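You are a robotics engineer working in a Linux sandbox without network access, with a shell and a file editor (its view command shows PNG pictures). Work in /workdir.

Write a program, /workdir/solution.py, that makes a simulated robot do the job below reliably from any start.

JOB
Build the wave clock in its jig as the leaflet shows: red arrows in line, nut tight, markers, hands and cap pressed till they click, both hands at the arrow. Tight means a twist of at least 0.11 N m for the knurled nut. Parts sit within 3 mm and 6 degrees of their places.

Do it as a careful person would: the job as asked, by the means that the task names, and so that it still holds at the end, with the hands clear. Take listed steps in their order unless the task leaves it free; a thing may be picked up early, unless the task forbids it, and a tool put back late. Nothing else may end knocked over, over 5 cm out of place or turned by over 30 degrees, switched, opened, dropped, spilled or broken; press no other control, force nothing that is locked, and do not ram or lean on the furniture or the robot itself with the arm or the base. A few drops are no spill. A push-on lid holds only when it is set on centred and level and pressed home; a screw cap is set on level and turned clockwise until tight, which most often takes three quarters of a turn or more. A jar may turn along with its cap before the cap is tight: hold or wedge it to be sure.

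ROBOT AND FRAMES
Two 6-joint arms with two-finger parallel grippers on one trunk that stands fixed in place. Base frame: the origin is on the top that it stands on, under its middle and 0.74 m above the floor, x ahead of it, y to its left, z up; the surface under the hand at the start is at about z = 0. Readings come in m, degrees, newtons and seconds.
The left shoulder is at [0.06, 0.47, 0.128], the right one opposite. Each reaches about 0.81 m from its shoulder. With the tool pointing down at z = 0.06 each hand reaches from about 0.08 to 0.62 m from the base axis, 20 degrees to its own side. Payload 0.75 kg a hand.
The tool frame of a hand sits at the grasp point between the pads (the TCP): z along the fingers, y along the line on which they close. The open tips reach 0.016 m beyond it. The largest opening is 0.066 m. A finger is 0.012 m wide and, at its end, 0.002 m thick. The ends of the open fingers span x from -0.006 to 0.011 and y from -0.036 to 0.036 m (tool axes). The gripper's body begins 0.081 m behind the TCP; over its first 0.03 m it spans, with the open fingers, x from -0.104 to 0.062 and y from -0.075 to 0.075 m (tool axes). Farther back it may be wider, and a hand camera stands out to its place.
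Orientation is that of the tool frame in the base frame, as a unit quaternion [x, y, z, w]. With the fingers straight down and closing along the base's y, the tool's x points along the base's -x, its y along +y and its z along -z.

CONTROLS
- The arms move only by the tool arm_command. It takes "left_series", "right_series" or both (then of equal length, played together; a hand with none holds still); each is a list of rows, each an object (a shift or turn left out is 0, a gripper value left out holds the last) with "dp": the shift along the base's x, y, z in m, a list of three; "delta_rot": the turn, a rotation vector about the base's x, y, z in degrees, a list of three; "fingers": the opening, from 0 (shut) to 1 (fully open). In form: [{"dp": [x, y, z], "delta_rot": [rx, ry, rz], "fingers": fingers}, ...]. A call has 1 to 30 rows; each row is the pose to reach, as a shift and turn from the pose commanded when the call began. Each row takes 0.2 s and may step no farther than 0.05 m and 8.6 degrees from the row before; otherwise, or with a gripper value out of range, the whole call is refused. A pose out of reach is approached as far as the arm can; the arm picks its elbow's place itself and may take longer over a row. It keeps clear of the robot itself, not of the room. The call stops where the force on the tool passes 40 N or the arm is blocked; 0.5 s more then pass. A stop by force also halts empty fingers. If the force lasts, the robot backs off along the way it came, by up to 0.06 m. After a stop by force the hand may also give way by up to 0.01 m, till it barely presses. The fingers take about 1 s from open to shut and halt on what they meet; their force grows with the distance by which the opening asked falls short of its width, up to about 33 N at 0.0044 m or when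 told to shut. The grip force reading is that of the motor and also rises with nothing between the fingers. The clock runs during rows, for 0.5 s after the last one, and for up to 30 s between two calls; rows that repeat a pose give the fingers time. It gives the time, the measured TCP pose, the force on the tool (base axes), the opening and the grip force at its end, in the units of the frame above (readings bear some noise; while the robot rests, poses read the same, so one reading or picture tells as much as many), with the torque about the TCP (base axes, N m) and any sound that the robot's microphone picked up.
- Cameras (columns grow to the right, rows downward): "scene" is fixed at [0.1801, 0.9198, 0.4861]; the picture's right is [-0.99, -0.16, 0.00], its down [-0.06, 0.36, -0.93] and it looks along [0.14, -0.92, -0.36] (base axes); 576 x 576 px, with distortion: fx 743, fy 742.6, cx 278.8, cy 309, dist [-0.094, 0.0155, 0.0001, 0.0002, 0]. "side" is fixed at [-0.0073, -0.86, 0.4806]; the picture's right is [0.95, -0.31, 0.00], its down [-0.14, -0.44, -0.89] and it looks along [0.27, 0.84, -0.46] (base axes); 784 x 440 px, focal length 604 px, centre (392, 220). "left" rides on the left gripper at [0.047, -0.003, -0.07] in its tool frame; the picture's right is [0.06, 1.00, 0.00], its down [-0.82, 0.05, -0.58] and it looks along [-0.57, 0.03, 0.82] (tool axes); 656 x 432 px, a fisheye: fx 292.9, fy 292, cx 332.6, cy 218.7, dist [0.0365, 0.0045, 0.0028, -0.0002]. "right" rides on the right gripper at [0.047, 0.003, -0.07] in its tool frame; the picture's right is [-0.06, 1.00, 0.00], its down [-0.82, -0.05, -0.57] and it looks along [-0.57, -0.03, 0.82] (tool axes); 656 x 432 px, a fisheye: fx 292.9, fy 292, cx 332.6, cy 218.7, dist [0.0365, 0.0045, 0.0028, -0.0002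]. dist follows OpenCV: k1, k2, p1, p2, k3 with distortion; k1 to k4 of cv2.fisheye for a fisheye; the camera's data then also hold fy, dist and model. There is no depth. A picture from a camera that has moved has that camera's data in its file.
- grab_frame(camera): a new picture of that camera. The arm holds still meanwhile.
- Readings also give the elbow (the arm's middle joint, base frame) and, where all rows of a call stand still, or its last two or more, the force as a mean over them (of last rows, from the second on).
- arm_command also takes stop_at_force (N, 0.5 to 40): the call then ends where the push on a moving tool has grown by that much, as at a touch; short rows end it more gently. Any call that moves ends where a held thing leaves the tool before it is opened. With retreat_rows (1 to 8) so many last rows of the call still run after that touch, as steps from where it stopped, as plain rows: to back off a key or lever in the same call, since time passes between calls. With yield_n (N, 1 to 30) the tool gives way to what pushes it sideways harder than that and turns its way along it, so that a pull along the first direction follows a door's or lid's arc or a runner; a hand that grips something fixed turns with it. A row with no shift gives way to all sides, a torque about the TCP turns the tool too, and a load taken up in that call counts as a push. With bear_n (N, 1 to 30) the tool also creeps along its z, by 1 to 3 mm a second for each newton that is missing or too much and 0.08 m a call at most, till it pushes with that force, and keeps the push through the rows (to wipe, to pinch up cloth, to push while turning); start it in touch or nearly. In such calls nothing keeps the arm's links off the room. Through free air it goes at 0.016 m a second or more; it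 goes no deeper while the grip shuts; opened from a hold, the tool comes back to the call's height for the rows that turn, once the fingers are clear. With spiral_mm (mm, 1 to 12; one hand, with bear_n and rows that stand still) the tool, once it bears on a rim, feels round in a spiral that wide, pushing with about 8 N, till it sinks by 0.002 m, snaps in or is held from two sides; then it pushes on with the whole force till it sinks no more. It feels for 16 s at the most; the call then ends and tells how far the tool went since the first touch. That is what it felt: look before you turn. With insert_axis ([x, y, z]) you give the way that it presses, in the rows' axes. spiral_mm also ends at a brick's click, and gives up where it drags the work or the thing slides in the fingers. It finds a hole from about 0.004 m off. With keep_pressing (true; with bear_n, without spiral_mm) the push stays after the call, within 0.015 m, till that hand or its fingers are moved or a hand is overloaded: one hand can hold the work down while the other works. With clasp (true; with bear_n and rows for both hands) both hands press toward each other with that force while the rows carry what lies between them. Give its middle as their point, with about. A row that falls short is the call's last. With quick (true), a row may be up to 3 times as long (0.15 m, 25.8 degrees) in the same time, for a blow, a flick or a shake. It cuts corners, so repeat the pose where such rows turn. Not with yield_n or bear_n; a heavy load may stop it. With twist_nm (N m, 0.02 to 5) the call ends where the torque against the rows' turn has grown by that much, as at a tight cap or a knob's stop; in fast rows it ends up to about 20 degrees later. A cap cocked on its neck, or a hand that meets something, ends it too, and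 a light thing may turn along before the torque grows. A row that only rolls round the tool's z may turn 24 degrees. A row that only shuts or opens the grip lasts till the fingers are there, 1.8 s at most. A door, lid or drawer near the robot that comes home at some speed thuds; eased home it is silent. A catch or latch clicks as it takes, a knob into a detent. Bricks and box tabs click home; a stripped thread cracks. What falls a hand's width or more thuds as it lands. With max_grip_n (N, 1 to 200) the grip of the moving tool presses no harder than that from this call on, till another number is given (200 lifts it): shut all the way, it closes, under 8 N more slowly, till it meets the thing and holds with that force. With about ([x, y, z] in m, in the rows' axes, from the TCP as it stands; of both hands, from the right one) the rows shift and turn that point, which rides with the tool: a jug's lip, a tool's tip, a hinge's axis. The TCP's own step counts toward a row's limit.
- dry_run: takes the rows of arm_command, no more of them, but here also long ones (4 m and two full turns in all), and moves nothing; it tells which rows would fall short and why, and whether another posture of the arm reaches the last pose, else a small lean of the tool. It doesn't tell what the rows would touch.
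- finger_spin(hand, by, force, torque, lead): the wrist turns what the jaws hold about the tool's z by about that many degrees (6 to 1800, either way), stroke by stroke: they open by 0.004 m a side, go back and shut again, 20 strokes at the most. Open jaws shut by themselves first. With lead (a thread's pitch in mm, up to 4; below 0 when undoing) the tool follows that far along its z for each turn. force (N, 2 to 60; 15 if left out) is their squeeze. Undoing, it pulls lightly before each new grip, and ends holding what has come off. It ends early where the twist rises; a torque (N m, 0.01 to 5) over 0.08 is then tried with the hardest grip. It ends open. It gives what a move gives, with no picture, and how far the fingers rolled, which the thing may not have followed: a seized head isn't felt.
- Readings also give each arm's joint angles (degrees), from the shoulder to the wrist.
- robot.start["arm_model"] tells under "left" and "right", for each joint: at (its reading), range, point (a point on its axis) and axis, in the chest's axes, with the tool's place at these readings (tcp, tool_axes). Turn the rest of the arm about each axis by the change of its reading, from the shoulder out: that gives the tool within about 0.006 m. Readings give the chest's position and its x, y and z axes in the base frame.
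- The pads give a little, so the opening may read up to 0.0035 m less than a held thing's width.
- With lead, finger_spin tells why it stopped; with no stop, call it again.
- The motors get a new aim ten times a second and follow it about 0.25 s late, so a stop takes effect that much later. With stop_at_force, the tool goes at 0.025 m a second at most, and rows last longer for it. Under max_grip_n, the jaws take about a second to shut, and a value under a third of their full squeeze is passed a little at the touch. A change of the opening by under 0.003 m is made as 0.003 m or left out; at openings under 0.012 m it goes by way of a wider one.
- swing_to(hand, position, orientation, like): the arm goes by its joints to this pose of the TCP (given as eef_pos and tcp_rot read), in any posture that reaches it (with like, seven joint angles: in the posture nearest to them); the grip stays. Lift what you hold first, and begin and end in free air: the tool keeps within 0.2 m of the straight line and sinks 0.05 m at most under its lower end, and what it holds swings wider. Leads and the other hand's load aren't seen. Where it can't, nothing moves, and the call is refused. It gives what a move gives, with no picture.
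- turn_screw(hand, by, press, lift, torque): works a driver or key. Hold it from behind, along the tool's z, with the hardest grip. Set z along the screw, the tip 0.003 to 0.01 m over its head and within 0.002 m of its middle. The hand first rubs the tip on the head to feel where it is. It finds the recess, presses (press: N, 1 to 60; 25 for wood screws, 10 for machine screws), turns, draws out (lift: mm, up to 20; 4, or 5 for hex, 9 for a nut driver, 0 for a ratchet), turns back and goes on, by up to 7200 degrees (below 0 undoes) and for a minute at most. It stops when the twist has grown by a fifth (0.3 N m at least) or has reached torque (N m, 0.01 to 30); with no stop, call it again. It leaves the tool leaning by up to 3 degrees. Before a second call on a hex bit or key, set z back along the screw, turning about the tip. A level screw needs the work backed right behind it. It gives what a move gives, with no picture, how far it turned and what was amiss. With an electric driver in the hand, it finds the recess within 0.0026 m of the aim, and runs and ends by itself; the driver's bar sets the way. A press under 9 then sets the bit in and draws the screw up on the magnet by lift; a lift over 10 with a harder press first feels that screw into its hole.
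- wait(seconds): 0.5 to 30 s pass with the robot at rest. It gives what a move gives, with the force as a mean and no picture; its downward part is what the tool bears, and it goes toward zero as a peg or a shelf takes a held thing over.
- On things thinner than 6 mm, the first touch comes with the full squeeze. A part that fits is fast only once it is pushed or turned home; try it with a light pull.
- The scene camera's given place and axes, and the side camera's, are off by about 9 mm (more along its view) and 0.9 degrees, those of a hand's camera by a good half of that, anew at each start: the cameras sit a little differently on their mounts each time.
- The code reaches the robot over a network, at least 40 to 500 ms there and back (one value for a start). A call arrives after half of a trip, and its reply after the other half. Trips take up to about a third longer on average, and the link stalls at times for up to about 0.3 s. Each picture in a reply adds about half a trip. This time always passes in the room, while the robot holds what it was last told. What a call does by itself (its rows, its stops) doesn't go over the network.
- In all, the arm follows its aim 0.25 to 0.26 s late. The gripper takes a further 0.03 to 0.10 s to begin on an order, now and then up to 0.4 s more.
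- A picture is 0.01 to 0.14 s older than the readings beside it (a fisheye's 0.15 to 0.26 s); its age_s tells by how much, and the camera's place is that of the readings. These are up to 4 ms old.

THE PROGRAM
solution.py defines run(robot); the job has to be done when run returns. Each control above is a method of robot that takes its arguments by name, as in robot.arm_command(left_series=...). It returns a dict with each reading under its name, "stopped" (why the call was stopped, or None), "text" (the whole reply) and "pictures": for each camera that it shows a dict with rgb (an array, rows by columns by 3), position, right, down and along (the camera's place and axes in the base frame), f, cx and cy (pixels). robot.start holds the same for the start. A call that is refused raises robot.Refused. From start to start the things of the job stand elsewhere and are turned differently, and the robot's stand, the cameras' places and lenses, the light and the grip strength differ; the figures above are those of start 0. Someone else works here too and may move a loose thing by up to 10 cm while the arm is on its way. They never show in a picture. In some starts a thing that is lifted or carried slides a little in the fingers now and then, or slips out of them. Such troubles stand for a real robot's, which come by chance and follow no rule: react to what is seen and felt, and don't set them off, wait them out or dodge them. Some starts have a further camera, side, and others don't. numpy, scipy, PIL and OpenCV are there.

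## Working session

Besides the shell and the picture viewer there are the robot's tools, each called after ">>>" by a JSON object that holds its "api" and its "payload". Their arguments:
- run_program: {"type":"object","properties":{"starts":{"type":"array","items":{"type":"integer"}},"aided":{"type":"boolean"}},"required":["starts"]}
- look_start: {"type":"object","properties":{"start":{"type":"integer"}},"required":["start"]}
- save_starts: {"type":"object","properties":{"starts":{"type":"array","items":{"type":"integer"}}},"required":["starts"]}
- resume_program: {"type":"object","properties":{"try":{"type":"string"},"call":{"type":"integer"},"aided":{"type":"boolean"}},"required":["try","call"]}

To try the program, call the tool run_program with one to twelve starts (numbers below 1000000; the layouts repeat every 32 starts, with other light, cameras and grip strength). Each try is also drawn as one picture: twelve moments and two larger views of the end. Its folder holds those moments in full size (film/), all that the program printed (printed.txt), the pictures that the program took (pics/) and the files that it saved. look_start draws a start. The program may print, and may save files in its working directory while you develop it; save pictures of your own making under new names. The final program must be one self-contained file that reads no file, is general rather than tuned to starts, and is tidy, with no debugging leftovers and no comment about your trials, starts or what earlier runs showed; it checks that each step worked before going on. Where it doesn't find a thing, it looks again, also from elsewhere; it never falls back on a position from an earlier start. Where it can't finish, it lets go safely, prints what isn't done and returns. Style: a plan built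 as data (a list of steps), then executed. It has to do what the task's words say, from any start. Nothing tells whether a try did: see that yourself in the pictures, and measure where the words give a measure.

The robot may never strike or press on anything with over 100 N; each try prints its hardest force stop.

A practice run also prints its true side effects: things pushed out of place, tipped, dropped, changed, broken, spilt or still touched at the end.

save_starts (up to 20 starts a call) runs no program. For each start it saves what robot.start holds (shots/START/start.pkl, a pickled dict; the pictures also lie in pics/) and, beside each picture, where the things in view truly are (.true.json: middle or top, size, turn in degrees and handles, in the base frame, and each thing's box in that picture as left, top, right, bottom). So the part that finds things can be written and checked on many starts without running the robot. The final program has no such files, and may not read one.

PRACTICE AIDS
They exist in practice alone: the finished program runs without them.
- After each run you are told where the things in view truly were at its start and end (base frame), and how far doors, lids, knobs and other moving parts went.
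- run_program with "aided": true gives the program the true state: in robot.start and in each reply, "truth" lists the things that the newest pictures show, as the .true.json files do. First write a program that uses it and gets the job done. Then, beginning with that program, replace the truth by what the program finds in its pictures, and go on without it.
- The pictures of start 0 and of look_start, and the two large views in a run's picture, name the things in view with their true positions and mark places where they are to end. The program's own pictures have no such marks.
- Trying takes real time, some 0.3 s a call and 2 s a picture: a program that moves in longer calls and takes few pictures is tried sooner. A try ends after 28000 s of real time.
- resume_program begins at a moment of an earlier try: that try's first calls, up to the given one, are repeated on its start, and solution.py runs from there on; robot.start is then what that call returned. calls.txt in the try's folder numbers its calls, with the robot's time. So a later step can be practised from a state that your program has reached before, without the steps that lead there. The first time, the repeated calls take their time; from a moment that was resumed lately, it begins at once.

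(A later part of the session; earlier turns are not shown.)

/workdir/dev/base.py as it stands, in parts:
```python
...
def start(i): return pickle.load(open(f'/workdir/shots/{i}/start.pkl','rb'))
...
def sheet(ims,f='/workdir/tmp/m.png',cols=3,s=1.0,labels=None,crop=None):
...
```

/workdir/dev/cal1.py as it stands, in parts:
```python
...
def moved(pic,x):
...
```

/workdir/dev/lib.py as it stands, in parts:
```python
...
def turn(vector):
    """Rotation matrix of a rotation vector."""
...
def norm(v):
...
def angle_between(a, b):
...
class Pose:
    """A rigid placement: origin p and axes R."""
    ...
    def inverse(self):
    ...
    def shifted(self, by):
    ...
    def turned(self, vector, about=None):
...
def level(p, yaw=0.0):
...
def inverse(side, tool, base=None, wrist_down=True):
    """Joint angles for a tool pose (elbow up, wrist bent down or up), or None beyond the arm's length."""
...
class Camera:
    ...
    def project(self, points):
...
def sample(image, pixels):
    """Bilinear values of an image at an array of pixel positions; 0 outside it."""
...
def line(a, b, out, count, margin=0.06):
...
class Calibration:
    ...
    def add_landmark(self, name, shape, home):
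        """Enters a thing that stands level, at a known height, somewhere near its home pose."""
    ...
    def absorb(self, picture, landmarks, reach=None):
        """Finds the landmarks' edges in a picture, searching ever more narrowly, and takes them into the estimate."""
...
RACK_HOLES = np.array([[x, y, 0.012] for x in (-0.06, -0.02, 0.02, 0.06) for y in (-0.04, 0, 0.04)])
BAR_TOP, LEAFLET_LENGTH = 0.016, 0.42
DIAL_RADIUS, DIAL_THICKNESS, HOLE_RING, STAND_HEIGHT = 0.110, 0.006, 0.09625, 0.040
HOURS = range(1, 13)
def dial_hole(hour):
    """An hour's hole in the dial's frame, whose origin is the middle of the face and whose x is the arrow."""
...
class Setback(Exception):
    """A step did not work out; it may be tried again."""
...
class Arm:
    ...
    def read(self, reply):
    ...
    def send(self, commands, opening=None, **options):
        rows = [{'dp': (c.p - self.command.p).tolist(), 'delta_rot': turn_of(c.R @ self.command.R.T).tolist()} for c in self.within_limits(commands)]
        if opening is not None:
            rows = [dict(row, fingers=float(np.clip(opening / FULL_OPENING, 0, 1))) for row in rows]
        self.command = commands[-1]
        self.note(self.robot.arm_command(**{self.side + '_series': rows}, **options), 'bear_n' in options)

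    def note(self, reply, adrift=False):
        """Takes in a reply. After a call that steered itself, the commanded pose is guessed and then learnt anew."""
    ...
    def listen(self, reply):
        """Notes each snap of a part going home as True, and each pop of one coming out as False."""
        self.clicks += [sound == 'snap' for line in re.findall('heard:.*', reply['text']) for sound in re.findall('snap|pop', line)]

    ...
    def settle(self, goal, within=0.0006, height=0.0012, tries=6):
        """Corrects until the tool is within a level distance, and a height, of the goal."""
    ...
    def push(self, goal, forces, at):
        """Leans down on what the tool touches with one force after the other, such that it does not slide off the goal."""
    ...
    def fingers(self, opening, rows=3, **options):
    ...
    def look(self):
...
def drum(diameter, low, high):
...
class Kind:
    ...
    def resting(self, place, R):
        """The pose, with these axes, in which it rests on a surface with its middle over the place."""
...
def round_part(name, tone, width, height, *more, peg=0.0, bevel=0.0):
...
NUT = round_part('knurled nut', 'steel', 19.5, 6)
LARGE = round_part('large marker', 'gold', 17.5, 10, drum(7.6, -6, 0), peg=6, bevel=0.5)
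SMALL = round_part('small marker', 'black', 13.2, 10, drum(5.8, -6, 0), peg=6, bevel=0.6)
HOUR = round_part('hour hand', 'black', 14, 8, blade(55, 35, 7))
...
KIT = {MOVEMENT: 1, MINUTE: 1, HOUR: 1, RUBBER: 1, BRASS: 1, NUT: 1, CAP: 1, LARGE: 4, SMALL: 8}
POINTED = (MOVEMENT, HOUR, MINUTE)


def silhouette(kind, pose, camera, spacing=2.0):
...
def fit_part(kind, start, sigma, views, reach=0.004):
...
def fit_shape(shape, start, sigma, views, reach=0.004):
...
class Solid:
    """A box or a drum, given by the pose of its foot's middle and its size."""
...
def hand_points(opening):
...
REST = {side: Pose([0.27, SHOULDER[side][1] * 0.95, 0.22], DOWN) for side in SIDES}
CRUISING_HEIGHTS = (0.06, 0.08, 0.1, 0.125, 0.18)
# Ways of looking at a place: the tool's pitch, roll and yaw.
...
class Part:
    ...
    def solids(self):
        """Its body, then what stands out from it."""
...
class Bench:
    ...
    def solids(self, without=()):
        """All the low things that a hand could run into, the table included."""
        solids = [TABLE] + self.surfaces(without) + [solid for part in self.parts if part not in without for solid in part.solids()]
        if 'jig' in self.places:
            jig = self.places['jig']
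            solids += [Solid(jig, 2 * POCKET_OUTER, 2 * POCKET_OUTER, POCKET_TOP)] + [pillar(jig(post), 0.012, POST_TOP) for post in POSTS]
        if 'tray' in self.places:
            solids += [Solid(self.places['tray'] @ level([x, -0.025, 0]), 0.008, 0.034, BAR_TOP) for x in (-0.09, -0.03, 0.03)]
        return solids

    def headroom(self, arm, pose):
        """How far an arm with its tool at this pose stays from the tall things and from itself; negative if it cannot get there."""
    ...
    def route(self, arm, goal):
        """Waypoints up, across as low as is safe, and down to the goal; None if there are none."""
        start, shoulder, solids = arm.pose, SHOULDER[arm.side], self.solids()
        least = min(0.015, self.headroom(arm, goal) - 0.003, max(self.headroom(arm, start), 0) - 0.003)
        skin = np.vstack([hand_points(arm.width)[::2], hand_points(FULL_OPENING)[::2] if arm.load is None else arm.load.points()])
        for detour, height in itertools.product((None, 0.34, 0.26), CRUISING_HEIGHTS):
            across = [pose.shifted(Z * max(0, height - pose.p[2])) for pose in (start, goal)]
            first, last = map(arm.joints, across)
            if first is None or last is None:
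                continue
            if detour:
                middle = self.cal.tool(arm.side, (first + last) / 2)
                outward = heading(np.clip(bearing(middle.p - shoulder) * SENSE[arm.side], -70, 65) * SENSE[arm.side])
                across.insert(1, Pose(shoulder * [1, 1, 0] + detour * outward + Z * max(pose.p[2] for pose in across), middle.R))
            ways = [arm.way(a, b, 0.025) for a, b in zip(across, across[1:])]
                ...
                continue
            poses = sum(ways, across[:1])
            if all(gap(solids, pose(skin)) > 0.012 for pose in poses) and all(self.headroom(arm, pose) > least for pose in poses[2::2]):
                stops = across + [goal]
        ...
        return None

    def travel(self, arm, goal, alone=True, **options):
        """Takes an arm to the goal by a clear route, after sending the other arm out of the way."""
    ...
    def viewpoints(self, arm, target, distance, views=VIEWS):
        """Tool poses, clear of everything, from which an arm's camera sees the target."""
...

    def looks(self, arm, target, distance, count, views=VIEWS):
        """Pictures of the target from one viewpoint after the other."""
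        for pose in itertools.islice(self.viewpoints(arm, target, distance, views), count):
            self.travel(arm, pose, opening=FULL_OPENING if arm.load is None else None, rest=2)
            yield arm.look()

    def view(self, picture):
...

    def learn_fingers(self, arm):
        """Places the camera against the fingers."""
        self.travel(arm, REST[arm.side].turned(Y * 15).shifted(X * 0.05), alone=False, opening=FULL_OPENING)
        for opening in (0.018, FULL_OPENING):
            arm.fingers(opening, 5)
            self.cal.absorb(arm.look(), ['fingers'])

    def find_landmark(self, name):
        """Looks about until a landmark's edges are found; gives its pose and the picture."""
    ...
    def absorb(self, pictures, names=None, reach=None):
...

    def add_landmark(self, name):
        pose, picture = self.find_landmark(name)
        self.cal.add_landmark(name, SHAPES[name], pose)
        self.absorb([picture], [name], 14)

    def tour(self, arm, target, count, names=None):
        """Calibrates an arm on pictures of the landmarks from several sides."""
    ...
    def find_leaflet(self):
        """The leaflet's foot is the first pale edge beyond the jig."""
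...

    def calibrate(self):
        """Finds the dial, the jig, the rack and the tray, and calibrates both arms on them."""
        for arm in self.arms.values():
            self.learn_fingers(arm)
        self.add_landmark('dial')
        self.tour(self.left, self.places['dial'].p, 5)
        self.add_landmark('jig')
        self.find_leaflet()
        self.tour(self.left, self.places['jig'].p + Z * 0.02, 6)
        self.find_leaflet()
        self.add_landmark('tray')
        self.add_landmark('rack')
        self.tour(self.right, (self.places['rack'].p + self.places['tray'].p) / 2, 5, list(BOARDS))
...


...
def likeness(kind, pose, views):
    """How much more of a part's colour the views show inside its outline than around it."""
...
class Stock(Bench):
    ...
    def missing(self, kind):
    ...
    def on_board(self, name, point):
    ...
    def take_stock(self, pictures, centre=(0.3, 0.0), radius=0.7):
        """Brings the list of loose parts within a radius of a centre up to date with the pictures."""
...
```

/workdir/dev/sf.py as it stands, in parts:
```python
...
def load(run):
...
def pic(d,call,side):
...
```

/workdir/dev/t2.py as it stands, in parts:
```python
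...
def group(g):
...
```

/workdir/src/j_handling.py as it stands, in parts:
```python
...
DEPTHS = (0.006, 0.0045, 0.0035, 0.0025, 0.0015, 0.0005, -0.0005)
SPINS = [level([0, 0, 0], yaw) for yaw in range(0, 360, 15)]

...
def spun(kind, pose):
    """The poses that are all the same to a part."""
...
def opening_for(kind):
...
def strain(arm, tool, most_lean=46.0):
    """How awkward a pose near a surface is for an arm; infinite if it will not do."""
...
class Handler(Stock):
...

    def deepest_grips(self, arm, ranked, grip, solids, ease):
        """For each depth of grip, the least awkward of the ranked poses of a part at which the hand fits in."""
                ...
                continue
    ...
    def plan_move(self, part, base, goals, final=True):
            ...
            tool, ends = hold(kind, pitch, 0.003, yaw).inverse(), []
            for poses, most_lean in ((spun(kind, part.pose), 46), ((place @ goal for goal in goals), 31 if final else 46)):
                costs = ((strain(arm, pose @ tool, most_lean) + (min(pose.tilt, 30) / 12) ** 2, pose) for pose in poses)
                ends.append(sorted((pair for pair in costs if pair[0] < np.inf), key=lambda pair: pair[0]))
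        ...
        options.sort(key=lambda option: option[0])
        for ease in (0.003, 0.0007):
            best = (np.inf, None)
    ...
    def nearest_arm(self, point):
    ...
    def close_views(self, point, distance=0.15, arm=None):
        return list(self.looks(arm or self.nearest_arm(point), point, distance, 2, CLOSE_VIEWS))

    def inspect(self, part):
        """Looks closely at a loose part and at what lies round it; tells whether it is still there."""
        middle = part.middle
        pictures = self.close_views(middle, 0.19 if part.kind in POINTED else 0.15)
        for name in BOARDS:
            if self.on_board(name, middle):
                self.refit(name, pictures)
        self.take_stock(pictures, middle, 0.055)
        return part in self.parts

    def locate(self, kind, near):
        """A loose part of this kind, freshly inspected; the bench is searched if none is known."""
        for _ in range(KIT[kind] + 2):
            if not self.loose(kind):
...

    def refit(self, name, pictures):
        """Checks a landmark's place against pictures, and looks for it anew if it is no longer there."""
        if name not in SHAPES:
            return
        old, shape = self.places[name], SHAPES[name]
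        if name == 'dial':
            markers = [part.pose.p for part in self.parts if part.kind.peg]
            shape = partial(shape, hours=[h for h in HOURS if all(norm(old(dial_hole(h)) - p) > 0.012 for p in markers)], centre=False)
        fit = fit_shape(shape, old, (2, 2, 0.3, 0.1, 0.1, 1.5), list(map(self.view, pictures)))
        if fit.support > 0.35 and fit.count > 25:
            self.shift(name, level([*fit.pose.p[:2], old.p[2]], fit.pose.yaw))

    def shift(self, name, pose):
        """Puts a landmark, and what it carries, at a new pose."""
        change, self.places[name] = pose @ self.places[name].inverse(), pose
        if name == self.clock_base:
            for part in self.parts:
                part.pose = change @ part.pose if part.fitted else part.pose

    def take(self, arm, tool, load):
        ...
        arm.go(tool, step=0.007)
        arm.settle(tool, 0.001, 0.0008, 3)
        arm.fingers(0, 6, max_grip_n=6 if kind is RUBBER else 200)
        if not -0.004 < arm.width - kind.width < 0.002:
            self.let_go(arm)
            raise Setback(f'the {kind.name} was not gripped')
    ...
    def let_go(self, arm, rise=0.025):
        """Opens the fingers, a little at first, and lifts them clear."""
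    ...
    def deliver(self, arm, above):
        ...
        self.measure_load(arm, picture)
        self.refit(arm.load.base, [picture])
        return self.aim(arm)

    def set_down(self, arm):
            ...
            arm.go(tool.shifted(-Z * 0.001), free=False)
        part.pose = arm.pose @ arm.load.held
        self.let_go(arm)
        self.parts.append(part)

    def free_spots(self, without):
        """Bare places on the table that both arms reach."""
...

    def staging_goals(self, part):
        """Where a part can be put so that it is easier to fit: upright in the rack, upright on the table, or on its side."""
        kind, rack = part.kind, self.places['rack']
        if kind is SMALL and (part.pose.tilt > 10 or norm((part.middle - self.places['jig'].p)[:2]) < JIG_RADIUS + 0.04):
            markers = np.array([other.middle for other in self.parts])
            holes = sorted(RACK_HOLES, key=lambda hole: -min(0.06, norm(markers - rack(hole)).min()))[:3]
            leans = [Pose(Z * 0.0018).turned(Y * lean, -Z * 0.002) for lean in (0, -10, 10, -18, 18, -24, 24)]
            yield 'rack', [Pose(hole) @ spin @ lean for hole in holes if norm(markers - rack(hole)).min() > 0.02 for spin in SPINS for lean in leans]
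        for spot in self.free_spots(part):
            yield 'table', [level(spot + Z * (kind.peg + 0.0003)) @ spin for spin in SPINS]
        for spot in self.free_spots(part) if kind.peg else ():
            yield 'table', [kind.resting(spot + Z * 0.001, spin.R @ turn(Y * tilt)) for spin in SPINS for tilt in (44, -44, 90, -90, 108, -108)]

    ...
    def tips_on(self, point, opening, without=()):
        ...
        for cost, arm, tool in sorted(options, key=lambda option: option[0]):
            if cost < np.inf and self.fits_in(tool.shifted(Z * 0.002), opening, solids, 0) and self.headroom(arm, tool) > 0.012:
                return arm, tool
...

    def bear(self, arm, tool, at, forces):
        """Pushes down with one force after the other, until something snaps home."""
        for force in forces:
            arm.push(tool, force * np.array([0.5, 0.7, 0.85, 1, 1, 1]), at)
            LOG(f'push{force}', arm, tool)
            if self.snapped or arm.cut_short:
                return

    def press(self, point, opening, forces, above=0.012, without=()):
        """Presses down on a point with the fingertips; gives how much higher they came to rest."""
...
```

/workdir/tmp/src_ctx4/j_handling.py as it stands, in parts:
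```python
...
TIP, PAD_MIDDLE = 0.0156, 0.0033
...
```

View /workdir/tmp/a.png

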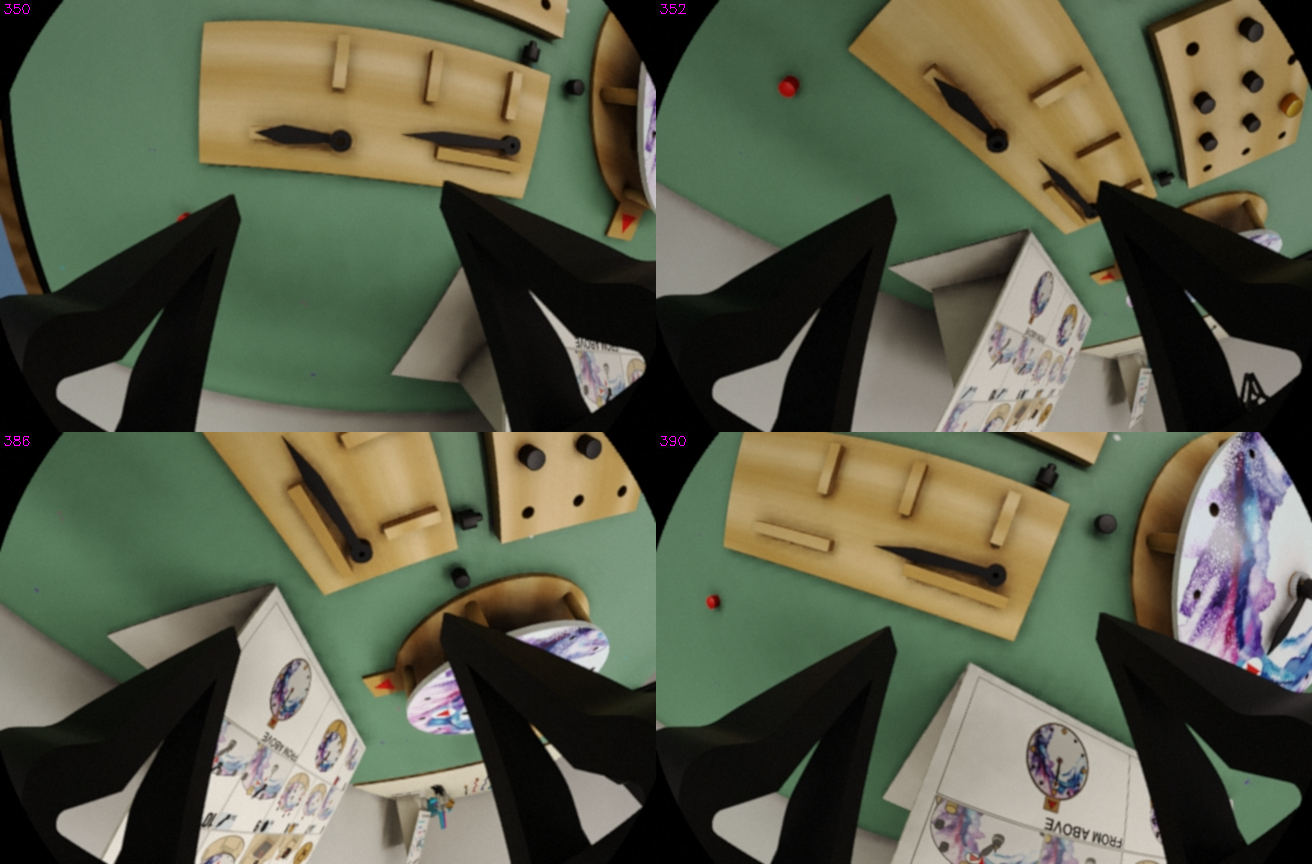

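View /workdir/tmp/m.png

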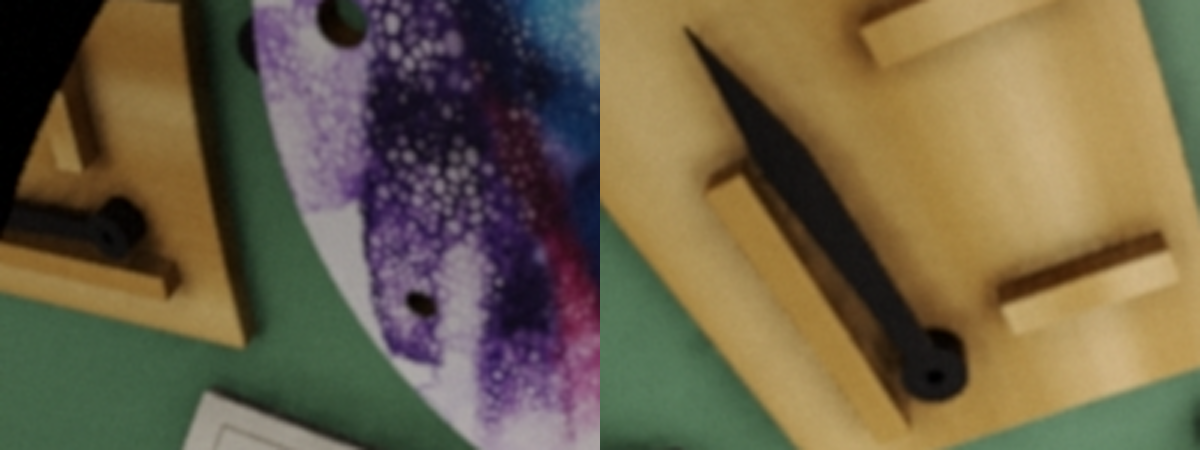

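```bash
cd /workdir; for s in 6 7; do grep -E "" runs/021_start$s/log.txt | awk '/STEP 3 /{f=1} /STEP 7 /{f=0} f' | grep -v -E "watch_dial|measure_load|DONE" | sed -E 's/ +/ /g; s/, / /g; s/ cpu.*//' | cut -c1-150 | grep -E "STEP|board|plan_move|take|brass|SETB|press" ; echo; done
```

```text
#128 STEP 3 rubber washer on the shaft
#132 fit refit board_shape d [0.0 -0.1 -0.0] [ 0. -0. 0.1] sup 0.98/144 -> [438.6 -234.8 -0.0] yaw-90.0 tilt0.0
#132 plan_move rubber washer [413.8 -144.7 16.2] yaw-90.1 tilt0.1 right lean 15/15 depth 4.5 to jig [353.8 50.3 52.0] yaw60.0 tilt0.0 q [42. 23. 99. 3
#134 fit take rubber washer d [0.1 0.3 0.0] [ 0. -0. 0.] sup 0.94/94 -> [413.9 -144.4 16.2] yaw-90.1 tilt0.1
#138 take w 0.0223
#151 press height 0.7
#151 STEP 4 room for the dial
#151 STEP 5 dial on the posts arrows in line
#179 STEP 6 brass washer on the shaft
#183 fit refit board_shape d [3.0 0.8 -0.1] [ 0. -0. 2.4] sup 0.83/141 -> [441.7 -234.0 -0.1] yaw-87.6 tilt0.0
#183 examine brass washer 0.87 [415.6 -206.5 16.0] yaw-90.1 tilt0.1 d [1.7 -1.8 -0.0]
#183 plan_move brass washer [415.6 -206.5 16.0] yaw-90.1 tilt0.1 right lean 15/15 depth 4.5 to dial [353.9 50.0 61.0] yaw59.8 tilt0.0 q [ 37. 17. 108.
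#185 fit take brass washer d [0.4 0.2 -0.0] [-0. 0. -0.] sup 0.79/65 -> [416.0 -206.3 16.0] yaw-90.1 tilt0.1
#192 take w 0.0177
#207 press height 0.5

#131 STEP 3 rubber washer on the shaft
#135 fit refit board_shape d [0.1 0.1 0.2] [ 0. -0. 0.] sup 0.88/132 -> [438.7 -229.6 0.2] yaw-88.0 tilt0.0
#135 plan_move rubber washer [410.8 -140.3 16.2] yaw-88.1 tilt0.1 right lean 15/15 depth 4.5 to jig [353.2 50.4 52.0] yaw60.2 tilt0.0 q [42. 24. 97. 3
#137 fit take rubber washer d [0.0 0.5 0.0] [ 0. -0. -0.] sup 0.86/82 -> [410.9 -139.7 16.2] yaw-88.1 tilt0.1
#145 take w 0.0211
#163 press height 1.4
#163 STEP 4 room for the dial
#167 plan_move small marker [397.5 -66.9 5.2] yaw-0.0 tilt0.0 right lean 0/0 depth 4.5 to rack [256.3 -250.0 13.8] yaw45.2 tilt0.0 q [ 50. 41. 66. 1. 
#170 fit take small marker d [-0.7 0.3 0.0] [-0. 0. -0.] sup 0.22/13 -> [396.8 -66.5 5.2] yaw-0.0 tilt0.0
#170 SETBACK the small marker is no longer where it was seen
#170 STEP 4 room for the dial
#174 STEP 5 dial on the posts arrows in line
#214 STEP 6 brass washer on the shaft
#218 fit refit board_shape d [3.8 1.0 0.1] [ 0. -0. 3.2] sup 0.82/133 -> [442.5 -228.6 0.1] yaw-84.8 tilt0.0
#218 examine brass washer 0.82 [415.2 -201.9 16.2] yaw-88.1 tilt0.0 d [2.3 -1.5 0.1]
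#218 plan_move brass washer [415.2 -201.9 16.2] yaw-88.1 tilt0.0 right lean 15/15 depth 4.5 to dial [353.5 50.3 61.0] yaw60.3 tilt0.0 q [ 37. 18. 107.
#220 fit take brass washer d [0.3 0.2 -0.0] [-0. 0. 0.] sup 0.70/55 -> [415.6 -201.7 16.2] yaw-88.1 tilt0.0
#228 take w 0.0176
#244 press height 0.5
```

```bash
cd /workdir; awk '/STEP 12 /{f=1} /STEP 13 /{f=0} f' runs/030_start6/log.txt | grep -E "examine|plan_move|take|measure|let_go|SETB" | sed -E 's/ +/ /g; s/, / /g; s/ cpu.*//; s/ marker//; s/ q .*//' | cut -c1-140 | awk '/measure_load/{n++; if(n%3!=1) next} {print}' | head -32; cat dev/s2.py; cat dev/p1.py
```

```text
#430 examine large 0.95 [171.1 -302.3 10.0] yaw-0.0 tilt180.0 d [0.9 0.9 5.0]
#430 plan_move large [171.1 -302.3 10.0] yaw-0.0 tilt180.0 dial NONE
#430 plan_move large [171.1 -302.3 10.0] yaw-0.0 tilt180.0 table NONE
#430 plan_move large [171.1 -302.3 10.0] yaw-0.0 tilt180.0 table NONE
#430 plan_move large [171.1 -302.3 10.0] yaw-0.0 tilt180.0 table NONE
#430 plan_move large [171.1 -302.3 10.0] yaw-0.0 tilt180.0 right lean 35/37 depth 1.5 to table [119.6 -76.2 12.3] yaw-15.0 tilt108.0
#432 fit take large d [-0.6 -0.8 0.0] [-0. -0. -0.] sup 0.83/62 -> [170.4 -303.1 10.0] yaw-0.0 tilt180.0
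#436 take w 0.0164
#438 fit measure_load large d [-1.0 -0.0 -6.8] [-0. -0.2 -0. ] sup 1.00/52 -> [-1.0 -0.0 -6.8]
#440 let_go [119.4 -76.7 11.9] yaw-15.6 tilt107.9 miss [-0.1 -0.5 -0.4]
#447 examine large 0.67 [111.2 -74.6 8.7] yaw-49.1 tilt90.0 d [-8.2 2.1 -3.1]
#447 plan_move large [111.2 -74.6 8.7] yaw-49.1 tilt90.0 dial NONE
#447 plan_move large [111.2 -74.6 8.7] yaw-49.1 tilt90.0 table NONE
#447 plan_move large [111.2 -74.6 8.7] yaw-49.1 tilt90.0 table NONE
#447 plan_move large [111.2 -74.6 8.7] yaw-49.1 tilt90.0 table NONE
#447 plan_move large [111.2 -74.6 8.7] yaw-49.1 tilt90.0 right lean 0/0 depth 6.0 to table [113.7 -79.8 9.8] yaw75.0 tilt90.0
#449 fit take large d [-0.1 0.1 0.0] [ 0. 0. -0.3] sup 0.74/67 -> [111.2 -74.5 8.7] yaw-49.7 tilt90.0
#454 take w 0.0164
#456 fit measure_load large d [-0.2 -0.0 0.5] [ 0. 0.8 -0. ] sup 0.64/35 -> [-0.2 -0.0 0.5]
#458 let_go [113.3 -80.3 8.5] yaw-16.0 tilt90.0 miss [-0.4 -0.5 -1.3]
#465 examine large 0.65 [113.5 -84.7 8.5] yaw59.2 tilt90.0 d [0.2 -4.4 0.0]
#465 plan_move large [113.5 -84.7 8.5] yaw59.2 tilt90.0 dial NONE
#465 plan_move large [113.5 -84.7 8.5] yaw59.2 tilt90.0 table NONE
#465 plan_move large [113.5 -84.7 8.5] yaw59.2 tilt90.0 table NONE
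#465 plan_move large [113.5 -84.7 8.5] yaw59.2 tilt90.0 table NONE
#465 plan_move large [113.5 -84.7 8.5] yaw59.2 tilt90.0 right lean 0/0 depth 6.0 to table [113.7 -79.8 9.8] yaw75.0 tilt90.0
#467 fit take large d [0.0 0.3 0.0] [-0. 0. -0.2] sup 0.77/69 -> [113.5 -84.4 8.5] yaw59.0 tilt90.0
#471 take w 0.0164
#473 fit measure_load large d [-0.3 -0.0 0.1] [-0. 1. 0.] sup 0.67/38 -> [-0.3 -0.0 0.1]
#475 let_go [113.2 -79.9 10.3] yaw128.6 tilt89.9 miss [-0.5 -0.1 0.6]
#482 examine large 0.60 [111.8 -84.9 10.2] yaw151.4 tilt90.0 d [-1.4 -4.9 -0.2]
#482 plan_move large [111.8 -84.9 10.2] yaw151.4 tilt90.0 dial NONE
from dv import *
import sys
if len(sys.argv)>1:
    ex=Stock.examine
    def ex2(s,k,pl,y,P,known=None):
        r=ex(s,k,pl,y,P,known); print('   ',k.name,pl[:2].round(3),round(r[0],2),r[1] and round(r[1].tilt)); return r
    Stock.examine=ex2
names={'clock movement':MOVEMENT,'rubber washer':RUBBER,'brass washer':BRASS,'knurled nut':NUT,'large hour marker':LARGE,'small hour marker':SMALL}
ims=[];lab=[]
for run in sys.argv[1:] or ('019_start28','019_start6','019_start19','019_start4'):
    b,T,F=load_bench(run); b.__class__=Stock; t=time.time(); P=b.shots+b.scenes(); b.take_stock(P); print(run,'%.1f s'%(time.time()-t),{k.name:sum(p.kind is k for p in b.parts) for k in KIT if sum(p.kind is k for p in b.parts)!=KIT[k]})
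    out=[]
    for t in T:
        if t['name'] not in names: continue
        k=names[t['name']]; c=F(t['centre']); C=[p for p in b.parts if p.kind is k]
        def cen(p): v=np.vstack(k.solids); return p.pose((v.min(0)+v.max(0))/2)
        if not C: out.append(k.name+' MISSING'); continue
        p=min(C,key=lambda p:norm(cen(p)-c)); e=(cen(p)-c)*1000
        if norm(e)>1.6 or abs(p.pose.tilt-t['tilt'])>5 or (k is MOVEMENT and abs(wrap(p.pose.yaw-t['yaw']-90))>2): out.append(f"{k.name} {c[:2].round(3)} e={e.round(1)} tilt {p.pose.tilt:.0f}/{t['tilt']} yaw {p.pose.yaw:.0f}/{t['yaw']}")
    print('  '+'\n  '.join(out))
    for p in b.parts:
        if p.kind in (CAP,HOUR,MINUTE) or p.pose.tilt>10 or p.pose.p[2]>0.03 or p.kind is RUBBER:
            v=b.best_views(P,p.pose.p+Z*.005)[0]; ims.append(crop(*v,p.kind,p.pose,*((100,1) if p.kind in POINTED else (25,4)))[:200,:200]); lab.append('%s %d z%.1f'%(p.kind.name[:5],p.pose.tilt,p.pose.p[2]*1000))
    for p in P: p.forget()
sheet(ims,cols=7,labels=lab)
from dv import *
import tr,sys
tr.LOG=sys.stdout
for run in ('019_start28','019_start6','019_start19','019_start4'):
    b,T,F=load_bench(run); b.__class__=Job; P=b.shots+b.scenes(); b.take_stock(P)
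    pickle.dump(b.parts,open(f'/workdir/tmp/parts_{run}.pkl','wb'))
    def show(part,base,goals,final=True):
        t=time.time(); r=b.plan_move(part,base,goals,final); s=f'{part.kind.name:15s} tilt{part.pose.tilt:4.0f} {base} {time.time()-t:.1f}s '
        if not r: print(s,'NONE'); return
        arm,tool,l=r; g=b.places[base]@l.goal@l.held.inverse()
        print(s,f'{arm.side} lean {180-tool.tilt:.0f}/{180-g.tilt:.0f} depth {1000*(TIP-l.held(Z*part.kind.height/2)[2]):.1f} resid {l.goal.tilt:.0f} q {arm.joints(tool).round()[2:]} {arm.joints(g).round()[2:]}'); return r
    print(run,'jig dist',norm((b.places['jig'].p-SHOULDER['right'])[:2]).round(3))
    m=b.loose(MOVEMENT)[0]; show(m,'jig',[level(Z*.0335)]); m.pose=b.places['jig']@level(Z*.03); m.fitted=True
    show(b.loose(RUBBER)[0],'jig',spun(RUBBER,level(Z*.052)))
    t=time.time(); g=b.plan_dial_grip(); print('dial %.1f'%(time.time()-t),b.left.joints(g[0]).round(),b.left.joints(b.dial_over_seat(g[1],.011)).round())
    for p in b.loose():
        if p.pose.tilt>10:
            for base,goals in b.staging_goals(p):
                if show(p,base,goals,False): break
    b.places['dial']=b.on_shaft(FACE)
    if run[-2:] in ('28','t4'):
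      for k,z in ((BRASS,.006),(NUT,.007),(HOUR,.009),(MINUTE,.017),(CAP,.025)): show(b.loose(k)[0],'dial',spun(k,level(Z*z)))
      for h in (1,3,7,8,11): show(b.loose(SMALL)[0],'dial',spun(SMALL,level(dial_hole(h))))
    print('spots',[s[:2].round(3).tolist() for s in b.free_spots(None)])
```

```bash
cd /workdir/dev; cat dv.py; python sf.py 030:430:large 030:447:large 030:465:large 030:482:large
```

```text
from lib import *
import lib, pickle, json, time
from base import sheet, start
np.set_printoptions(precision=3,suppress=True,linewidth=190)
def truth(st): return json.load(open(f'/workdir/shots/{st}/pics/000_scene.true.json'))['things']
def draw_shape(p,cam,shape,pose,s=1):
    im=cv2.resize(p.rgb,None,fx=s,fy=s,interpolation=cv2.INTER_CUBIC)
    for o,_ in shown_sets(shape,pose,p,cam):
        for u in cam.project(pose(o.points)): cv2.circle(im,tuple(((u+.5)*s-.5).round().astype(int).tolist()),0,(255,0,0))
    e=shape_edges(shape,pose,p,cam,2)
    for u in e.pixels: cv2.circle(im,tuple(((u+.5)*s-.5).round().astype(int).tolist()),0,(0,255,255))
    return im
def report(cal):
    for n,b in cal.blocks.items():
        if n in cal.homes: l=cal.landmark(n); print(n,(l.p*1000).round(1),round(l.yaw,2),cal.agreement(n,cal.pictures))
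        else: print(n,cal.x[b].round(2))
def crop(p,cam,kind,pose,r=40,s=4,gam=0.7):
    c=cam.project(pose([[0,0,kind.height/2]]))[0].round().astype(int); im=cv2.getRectSubPix(p.rgb,(2*r+1,2*r+1),(float(c[0]),float(c[1])))
    im=cv2.resize(((im/255.)**gam*255).astype(np.uint8),None,fx=s,fy=s,interpolation=cv2.INTER_CUBIC)
    for u in silhouette(kind,pose,cam)[1]: cv2.circle(im,tuple(((u-c+r+.5)*s-.5).round().astype(int).tolist()),1 if s>2 else 0,(255,0,255),-1)
    return im
def load_bench(run):
    n,b=pickle.load(open(f'/workdir/runs/{run}/ck_cal.pkl','rb')); b.parts=[]
    if not hasattr(b,'places'):
        b.places={'table':Pose(),'leaflet':b.leaflet,**{n:b.cal.landmark(n) for n in b.cal.homes}}; b.shots=b.__dict__.pop('survey')
        for a in b.arms.values(): a.load=None
    st=int(run.split('start')[1])%32; T=truth(st)
    from hx import to_mine
    return b,T,to_mine(b.cal,T)

import copyreg
def kind_by(name): return next(v for v in vars(lib).values() if isinstance(v,Kind) and v.name==name)
copyreg.pickle(Kind,lambda k:(kind_by,(k.name,)))
```

View /workdir/tmp/m.png

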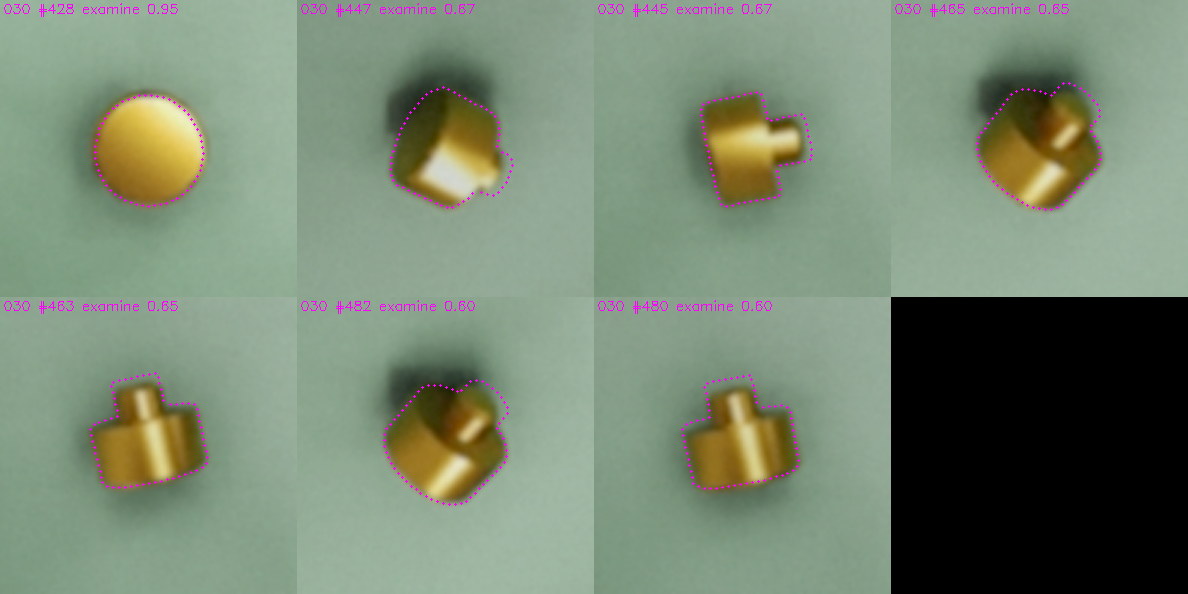

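```bash
cd /workdir/dev; cat ../runs/*/replies.txt | grep -i "heard" | sort | uniq -c; python - <<'E'
from sf import *
d,F=load('031')
S=[f for f in F if f[0]==392 and 'refit' in f[1]][0]; tray=S[3].pose
ims=[]
for c,side,cam,w in S[4][:1]:
    xs=np.arange(-0.13,0.13,0.0002); ys=np.arange(0.055,-0.055,-0.0002)
    G=np.stack(np.meshgrid(xs,ys,[0.016]),-1)[:,:,0]
    im=sample(pic(d,c,side).rgb,cam.project(tray(G)))
    for x in range(-120,121,10): cv2.line(im,(int((x+130)*5),0),(int((x+130)*5),12 if x%50 else 30),(255,0,255))
    ims.append(im)
sheet(ims,cols=1)
E
```

```text
      4 heard: pop
     16 heard: snap
```

View /workdir/tmp/m.png

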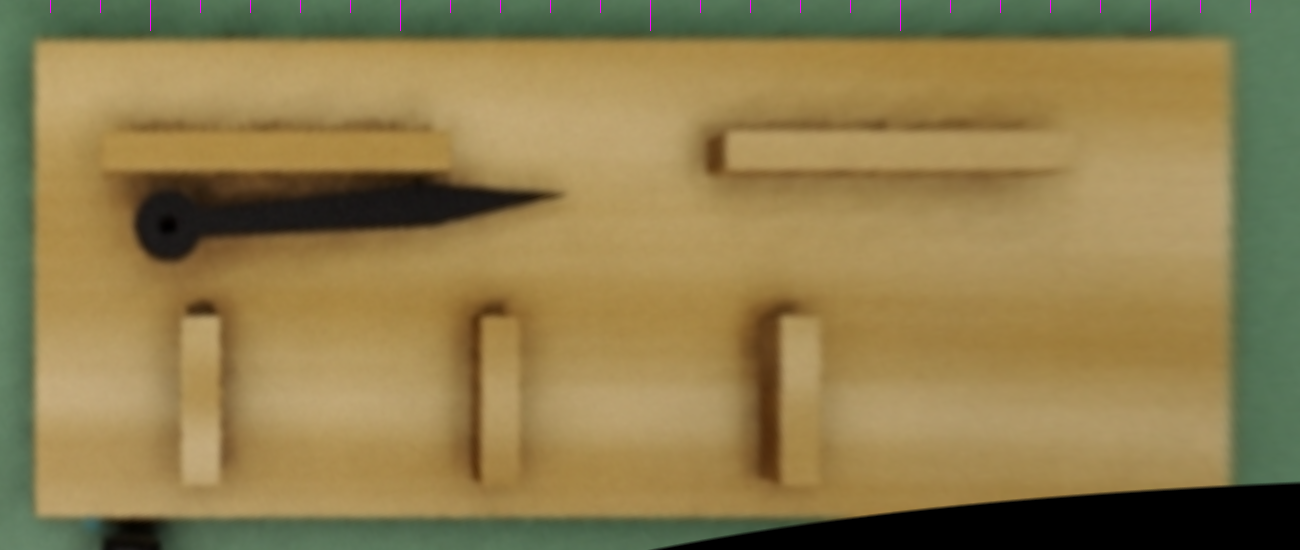

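```bash
cd /workdir; cp -r src tmp/src_ctx5
python - <<'E'
import re
def sub(f,a,b,n=1):
    s=open(f'/workdir/src/{f}.py').read(); assert s.count(a)>=1,(f,a); assert n==0 or s.count(a)==n,(f,a,s.count(a)); open(f'/workdir/src/{f}.py','w').write(s.replace(a,b))
# arm
sub('e_arm','''        self.command = commands[-1]
        self.note(self.robot.arm_command(**{self.side + '_series': rows}, **options), 'bear_n' in options)
''','''        try:
            reply = self.robot.arm_command(**{self.side + '_series': rows}, **options)
        except self.robot.Refused as refusal:
            raise Setback(f'a move of the {self.side} arm was refused: {refusal}') from refusal
        self.command = commands[-1]
        self.note(reply, 'bear_n' in options)
''')
sub('e_arm','''        """Notes each snap of a part going home as True, and each pop of one coming out as False."""
        self.clicks += [sound == 'snap' for line''','''        """Notes each snap of a part going home as 1, and each pop of one coming out as -1."""
        self.clicks += [1 if sound == 'snap' else -1 for line''')
# parts
sub('f_parts','''LARGE = round_part('large marker', 'gold', 17.5, 10, drum(7.6, -6, 0), peg=6, bevel=0.5)
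SMALL = round_part('small marker', 'black', 13.2, 10, drum(5.8, -6, 0), peg=6, bevel=0.6)''','''LARGE = round_part('large marker', 'gold', 17.5, 10, np.vstack([drum(7.4, -5, 0), drum(5.4, -6, 0)]), peg=6, bevel=0.5)
SMALL = round_part('small marker', 'black', 13.2, 10, np.vstack([drum(5.8, -5, 0), drum(4, -6, 0)]), peg=6, bevel=0.6)''')
sub('f_parts','''POINTED = (MOVEMENT, HOUR, MINUTE)
''','''POINTED = (MOVEMENT, HOUR, MINUTE)
PUSH_FITS = (LARGE, SMALL, HOUR, MINUTE, CAP)
''')
sub('d_landmarks','''BAR_TOP, LEAFLET_LENGTH = 0.016, 0.42
''','''BARS = [([x, -0.025, 0], 0.008, 0.034) for x in (-0.09, -0.03, 0.03)] + [([x, 0.025, 0], 0.07, 0.008) for x in (-0.075, 0.05)]
BAR_TOP, LEAFLET_LENGTH = 0.016, 0.42
''')
sub('h_bench','''            solids += [Solid(self.places['tray'] @ level([x, -0.025, 0]), 0.008, 0.034, BAR_TOP) for x in (-0.09, -0.03, 0.03)]
''','''            solids += [Solid(self.places['tray'] @ level(foot), length, breadth, BAR_TOP) for foot, length, breadth in BARS]
''')
sub('h_bench','CRUISING_HEIGHTS = (0.06, 0.08, 0.1, 0.125, 0.18)','CRUISING_HEIGHTS = (0.065, 0.085, 0.105, 0.13, 0.18)')
sub('h_bench','gap(solids, pose(skin)) > 0.012 for','gap(solids, pose(skin)) > 0.019 for')
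sub('h_bench','''    def looks(self, arm, target, distance, count, views=VIEWS):
        """Pictures of the target from one viewpoint after the other."""
        for pose in itertools.islice(self.viewpoints(arm, target, distance, views), count):
            self.travel(arm, pose, opening=FULL_OPENING if arm.load is None else None, rest=2)
            yield arm.look()
''','''    def looks(self, arm, target, distance, count, views=VIEWS, apart=0):
        """Pictures of the target from one viewpoint after the other, their lines of sight at least apart degrees from each other."""
        sights = []
        for pose in self.viewpoints(arm, target, distance, views):
            sight = pose(MOUNT[arm.side].p) - target
            if all(angle_between(sight, other) >= apart for other in sights):
                sights.append(sight)
                self.travel(arm, pose, opening=FULL_OPENING if arm.load is None else None, rest=2)
                yield arm.look()
            if len(sights) == count:
                return
''')
sub('h_bench','''    def add_landmark(self, name):
        pose, picture''','''    def add_landmark(self, name):
        if name in self.cal.homes:
            return
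        pose, picture''')
sub('h_bench','''    def calibrate(self):
        """Finds the dial, the jig, the rack and the tray, and calibrates both arms on them."""
        for arm in self.arms.values():
            self.learn_fingers(arm)
        self.add_landmark('dial')
        self.tour(self.left, self.places['dial'].p, 5)
        self.add_landmark('jig')
        self.find_leaflet()
        self.tour(self.left, self.places['jig'].p + Z * 0.02, 6)
        self.find_leaflet()
        self.add_landmark('tray')
''','''    def calibrate_left(self):
        """Finds the dial and the jig, and calibrates the left arm on them."""
        self.add_landmark('dial')
        self.tour(self.left, self.places['dial'].p, 5)
        self.add_landmark('jig')
        self.find_leaflet()
        self.tour(self.left, self.places['jig'].p + Z * 0.02, 6)
        self.find_leaflet()

    def calibrate_right(self):
        """Finds the tray and the rack, and calibrates the right arm on them and on the jig."""
        self.add_landmark('tray')
''')
sub('h_bench','''    def learn_fingers(self, arm):
        """Places the camera against the fingers."""
        self.travel(arm, REST[arm.side].turned(Y * 15).shifted(X * 0.05), alone=False, opening=FULL_OPENING)
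        for opening in (0.018, FULL_OPENING):
            arm.fingers(opening, 5)
            self.cal.absorb(arm.look(), ['fingers'])
''','''    def learn_fingers(self):
        """Places each camera against its hand's fingers."""
        for arm in self.arms.values():
            self.travel(arm, REST[arm.side].turned(Y * 15).shifted(X * 0.05), alone=False, opening=FULL_OPENING)
            for opening in (0.018, FULL_OPENING):
                arm.fingers(opening, 5)
                self.cal.absorb(arm.look(), ['fingers'])
''')
E
grep -n "def examine" -A22 src/i_stock.py | head -5
```

```text
86:    def examine(self, kind, place, yaw, pictures, known=None):
87-        """How well, from 0 to 1, a part of this kind explains the pictures of a place, and in what pose; no pose if they do not show the place."""
88-        def tried(start, favour):
89-            upright = abs(start.R[2, 2]) > 0.99
90-            fit = fit_part(kind, start, (4, 4, 0.15, 0.3, 0.3, 15 if kind in POINTED or not upright else 0.01), views, 0.005)
```

```bash
cd /workdir; cat > dev/ed.py <<'E'
def sub(f,a,b,n=1):
    s=open(f'/workdir/src/{f}.py').read(); assert s.count(a)>=1,(f,a); assert n==0 or s.count(a)==n,(f,a,s.count(a)); open(f'/workdir/src/{f}.py','w').write(s.replace(a,b))
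def redef(f,name,new,indent='    '):
    """replace a whole def (with its decorators)"""
    import re
    s=open(f'/workdir/src/{f}.py').read()
    m=list(re.finditer(rf'^(?:{indent}@\w+\n)?{indent}def {name}\(.*\n(?:(?:{indent}    .*)?\n)*',s,re.M)); assert len(m)==1,(name,len(m))
    m=m[0]; old=m.group(0); tail=old[len(old.rstrip('\n')):]
    open(f'/workdir/src/{f}.py','w').write(s[:m.start()]+(new.strip('\n')+tail if new else '')+s[m.end():])
E
cd dev; python - <<'E'
from ed import *
sub('i_stock','''            upright = abs(start.R[2, 2]) > 0.99
            fit = fit_part(kind, start, (4, 4, 0.15, 0.3, 0.3, 15 if kind in POINTED or not upright else 0.01), views, 0.005)
            return (fit.support + likeness(kind, fit.pose, views)) / 2 + favour + 0.03 * upright, fit.pose
''','''            fit = fit_part(kind, start, (4, 4, 0.15, 0.3, 0.3, 15 if kind in POINTED or 10 < start.tilt < 170 else 0.01), views, 0.005)
            return (fit.support + likeness(kind, fit.pose, views)) / 2 + favour + 0.03 * (start.tilt < 10), fit.pose
''')
J='j_handling'
sub(J,'''SPINS = [''','''# The room that a hand should keep at its sides and below it: what is wished for first, what just suffices last.
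MARGINS = ((0.003, 0.0009), (0.0007, 0.0009), (0.0007, -0.0001))
SPINS = [''')
redef(J,'fits_in','''
    def fits_in(self, tool, opening, solids, aside, below):
        """Whether the hand keeps these margins from the solids."""
        points = hand_points(opening)
        return gap(solids, tool.shifted(Z * aside)(points), 0.04 * (TIP - points[:, 2])) > aside + below
''')
redef(J,'deepest_grips','''
    def deepest_grips(self, arm, ranked, grip, solids, aside, below):
        """For each depth of grip, the least awkward of the ranked poses of a part at which the hand fits in, open and shut."""
        kind, best = grip.args[0], {}
        depths = [depth for depth in DEPTHS[::-1] if depth + kind.height / 2 > 0.0009]
        for cost, pose in ranked:
            if self.headroom(arm, pose @ grip(0.003).inverse()) < 0.012:
                continue
            for depth in (depth for depth in depths if depth not in best):
                tool = pose @ grip(depth).inverse()
                if not self.fits_in(tool, opening_for(kind), solids, aside, below) or not self.fits_in(tool, kind.width - 0.002, solids, 0.0007, below):
                    break
                best[depth] = cost, pose
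            if len(best) == len(depths) or (best and cost > min(best.values(), key=lambda pair: pair[0])[0] + 1.5):
                break
        return best
''')
sub(J,'''((spun(kind, part.pose), 46), ((place @ goal for goal in goals), 31 if final else 46)):
                costs = ((strain(arm, pose @ tool, most_lean) + (min(pose.tilt, 30) / 12) ** 2, pose) for pose in poses)''','''((spun(kind, part.pose), 57), ((place @ goal for goal in goals), 31 if final else 57)):
                costs = ((strain(arm, pose @ tool, most_lean), pose) for pose in poses)''')
sub(J,'''        for ease in (0.003, 0.0007):''','''        for margins in MARGINS:''')
sub(J,'grip, solids, ease)','grip, solids, *margins)',2)
sub(J,'''distance, 2, CLOSE_VIEWS))''','''distance, 2, CLOSE_VIEWS, 20))''')
redef(J,'inspect','''
    def inspect(self, part):
        """Looks closely at a loose part and at what lies round it; tells whether it is still there, and searches nearby if not."""
        middle = part.middle
        pictures = self.close_views(middle, 0.19 if part.kind in POINTED else 0.15)
        for name in BOARDS:
            if self.on_board(name, middle) and not self.refit(name, pictures):
                self.find_again(name)
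        self.take_stock(pictures, middle, 0.055)
        if self.missing(part.kind):
            self.take_stock(list(self.looks(self.nearest_arm(middle), middle, 0.27, 4, WIDE_VIEWS, 8)), middle, 0.14)
        return part in self.parts
''')
redef(J,'refit','''
    def refit(self, name, pictures):
        """Brings a landmark's place up to date with pictures; tells whether they show it."""
        old, shape = self.places[name], SHAPES[name]
        if name == 'dial':
            markers = [part.pose.p for part in self.parts if part.kind.peg]
            shape = partial(shape, hours=[h for h in HOURS if all(norm(old(dial_hole(h)) - p) > 0.012 for p in markers)], centre=False)
        for yaw in (0, 3, -3):
            fit = fit_shape(shape, old.turned(Z * yaw), (2, 2, 0.3, 0.1, 0.1, 1.5), list(map(self.view, pictures)))
            if fit.support > (0.5 if yaw else 0.4) and fit.count > 25:
                self.shift(name, level([*fit.pose.p[:2], old.p[2]], fit.pose.yaw))
                return True
        return False

    def find_again(self, name):
        """Searches for a landmark that has been moved."""
        self.shift(name, self.find_landmark(name)[0])
        self.refit(name, self.close_views(self.places[name].p, 0.2))
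''')
sub(J,'''        arm.settle(tool, 0.001, 0.0008, 3)
''','''        arm.settle(tool, 0.001, 0.0008, 3)
        if (tool(PINCH) - part.pose.p)[2] > max(0, kind.height - 0.0025):
            arm.go(tool.shifted(-Z * 0.001), free=False)
''')
sub(J,'''        self.refit(arm.load.base, [picture])
''','''        if arm.load.base in SHAPES:
            self.refit(arm.load.base, [picture])
''')
sub(J,'''        part.pose = arm.pose @ arm.load.held
        self.let_go(arm)
''','''        part.pose = self.places[arm.load.base] @ arm.load.goal
        self.let_go(arm)
''')
redef(J,'staging_goals','''
    def staging_goals(self, part):
        """Where a part can be put so that it is easier to fit, best first: upright in the rack or on the table, else less tipped than it is."""
        kind, rack, tilt = part.kind, self.places['rack'], part.pose.tilt
        if kind is SMALL and (tilt > 10 or norm((part.middle - self.places['jig'].p)[:2]) < JIG_RADIUS + 0.04):
            room = {tuple(hole): min(0.06, *(norm(other.middle - rack(hole)) for other in self.parts)) for hole in RACK_HOLES}
            yield 'rack', [Pose(hole + Z * 0.0015) @ spin for hole in sorted(room, key=room.get)[-4:] if room[hole] > 0.02 for spin in SPINS]
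        spots = list(self.free_spots(part))
        for wanted in {LARGE: (0, 44, 90, 108), SMALL: (0, 90, 108)}.get(kind, (0,)):
            for spot in spots if wanted < tilt + 10 else ():
                yield 'table', [kind.resting(spot + Z * 0.0003, spin.R @ turn(Y * wanted * sign)) for spin in SPINS for sign in {1, -1 if wanted else 1}]
''')
sub(J,'''self.fits_in(tool.shifted(Z * 0.002), opening, solids, 0)''','''self.fits_in(tool, opening, solids, 0, -0.001)''')
redef(J,'snapped','')
redef(J,'bear','''
    def bear(self, arm, tool, at, forces):
        """Pushes down with one force after the other, until something snaps home."""
        clicks = sum(self.clicks)
        for force in forces:
            arm.push(tool, force * np.array([0.5, 0.7, 0.85, 1, 1, 1]), at)
            if sum(self.clicks) > clicks or arm.cut_short:
                return
''')
E
grep -n "def tips_on" -A12 ../src/j_handling.py | tail -5
```

```text
282-            if cost < np.inf and self.fits_in(tool, opening, solids, 0, -0.001) and self.headroom(arm, tool) > 0.012:
283-                return arm, tool
284-        raise Setback(f'no hand can press on {point.round(3)}')
285-
286-    def bear(self, arm, tool, at, forces):
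```

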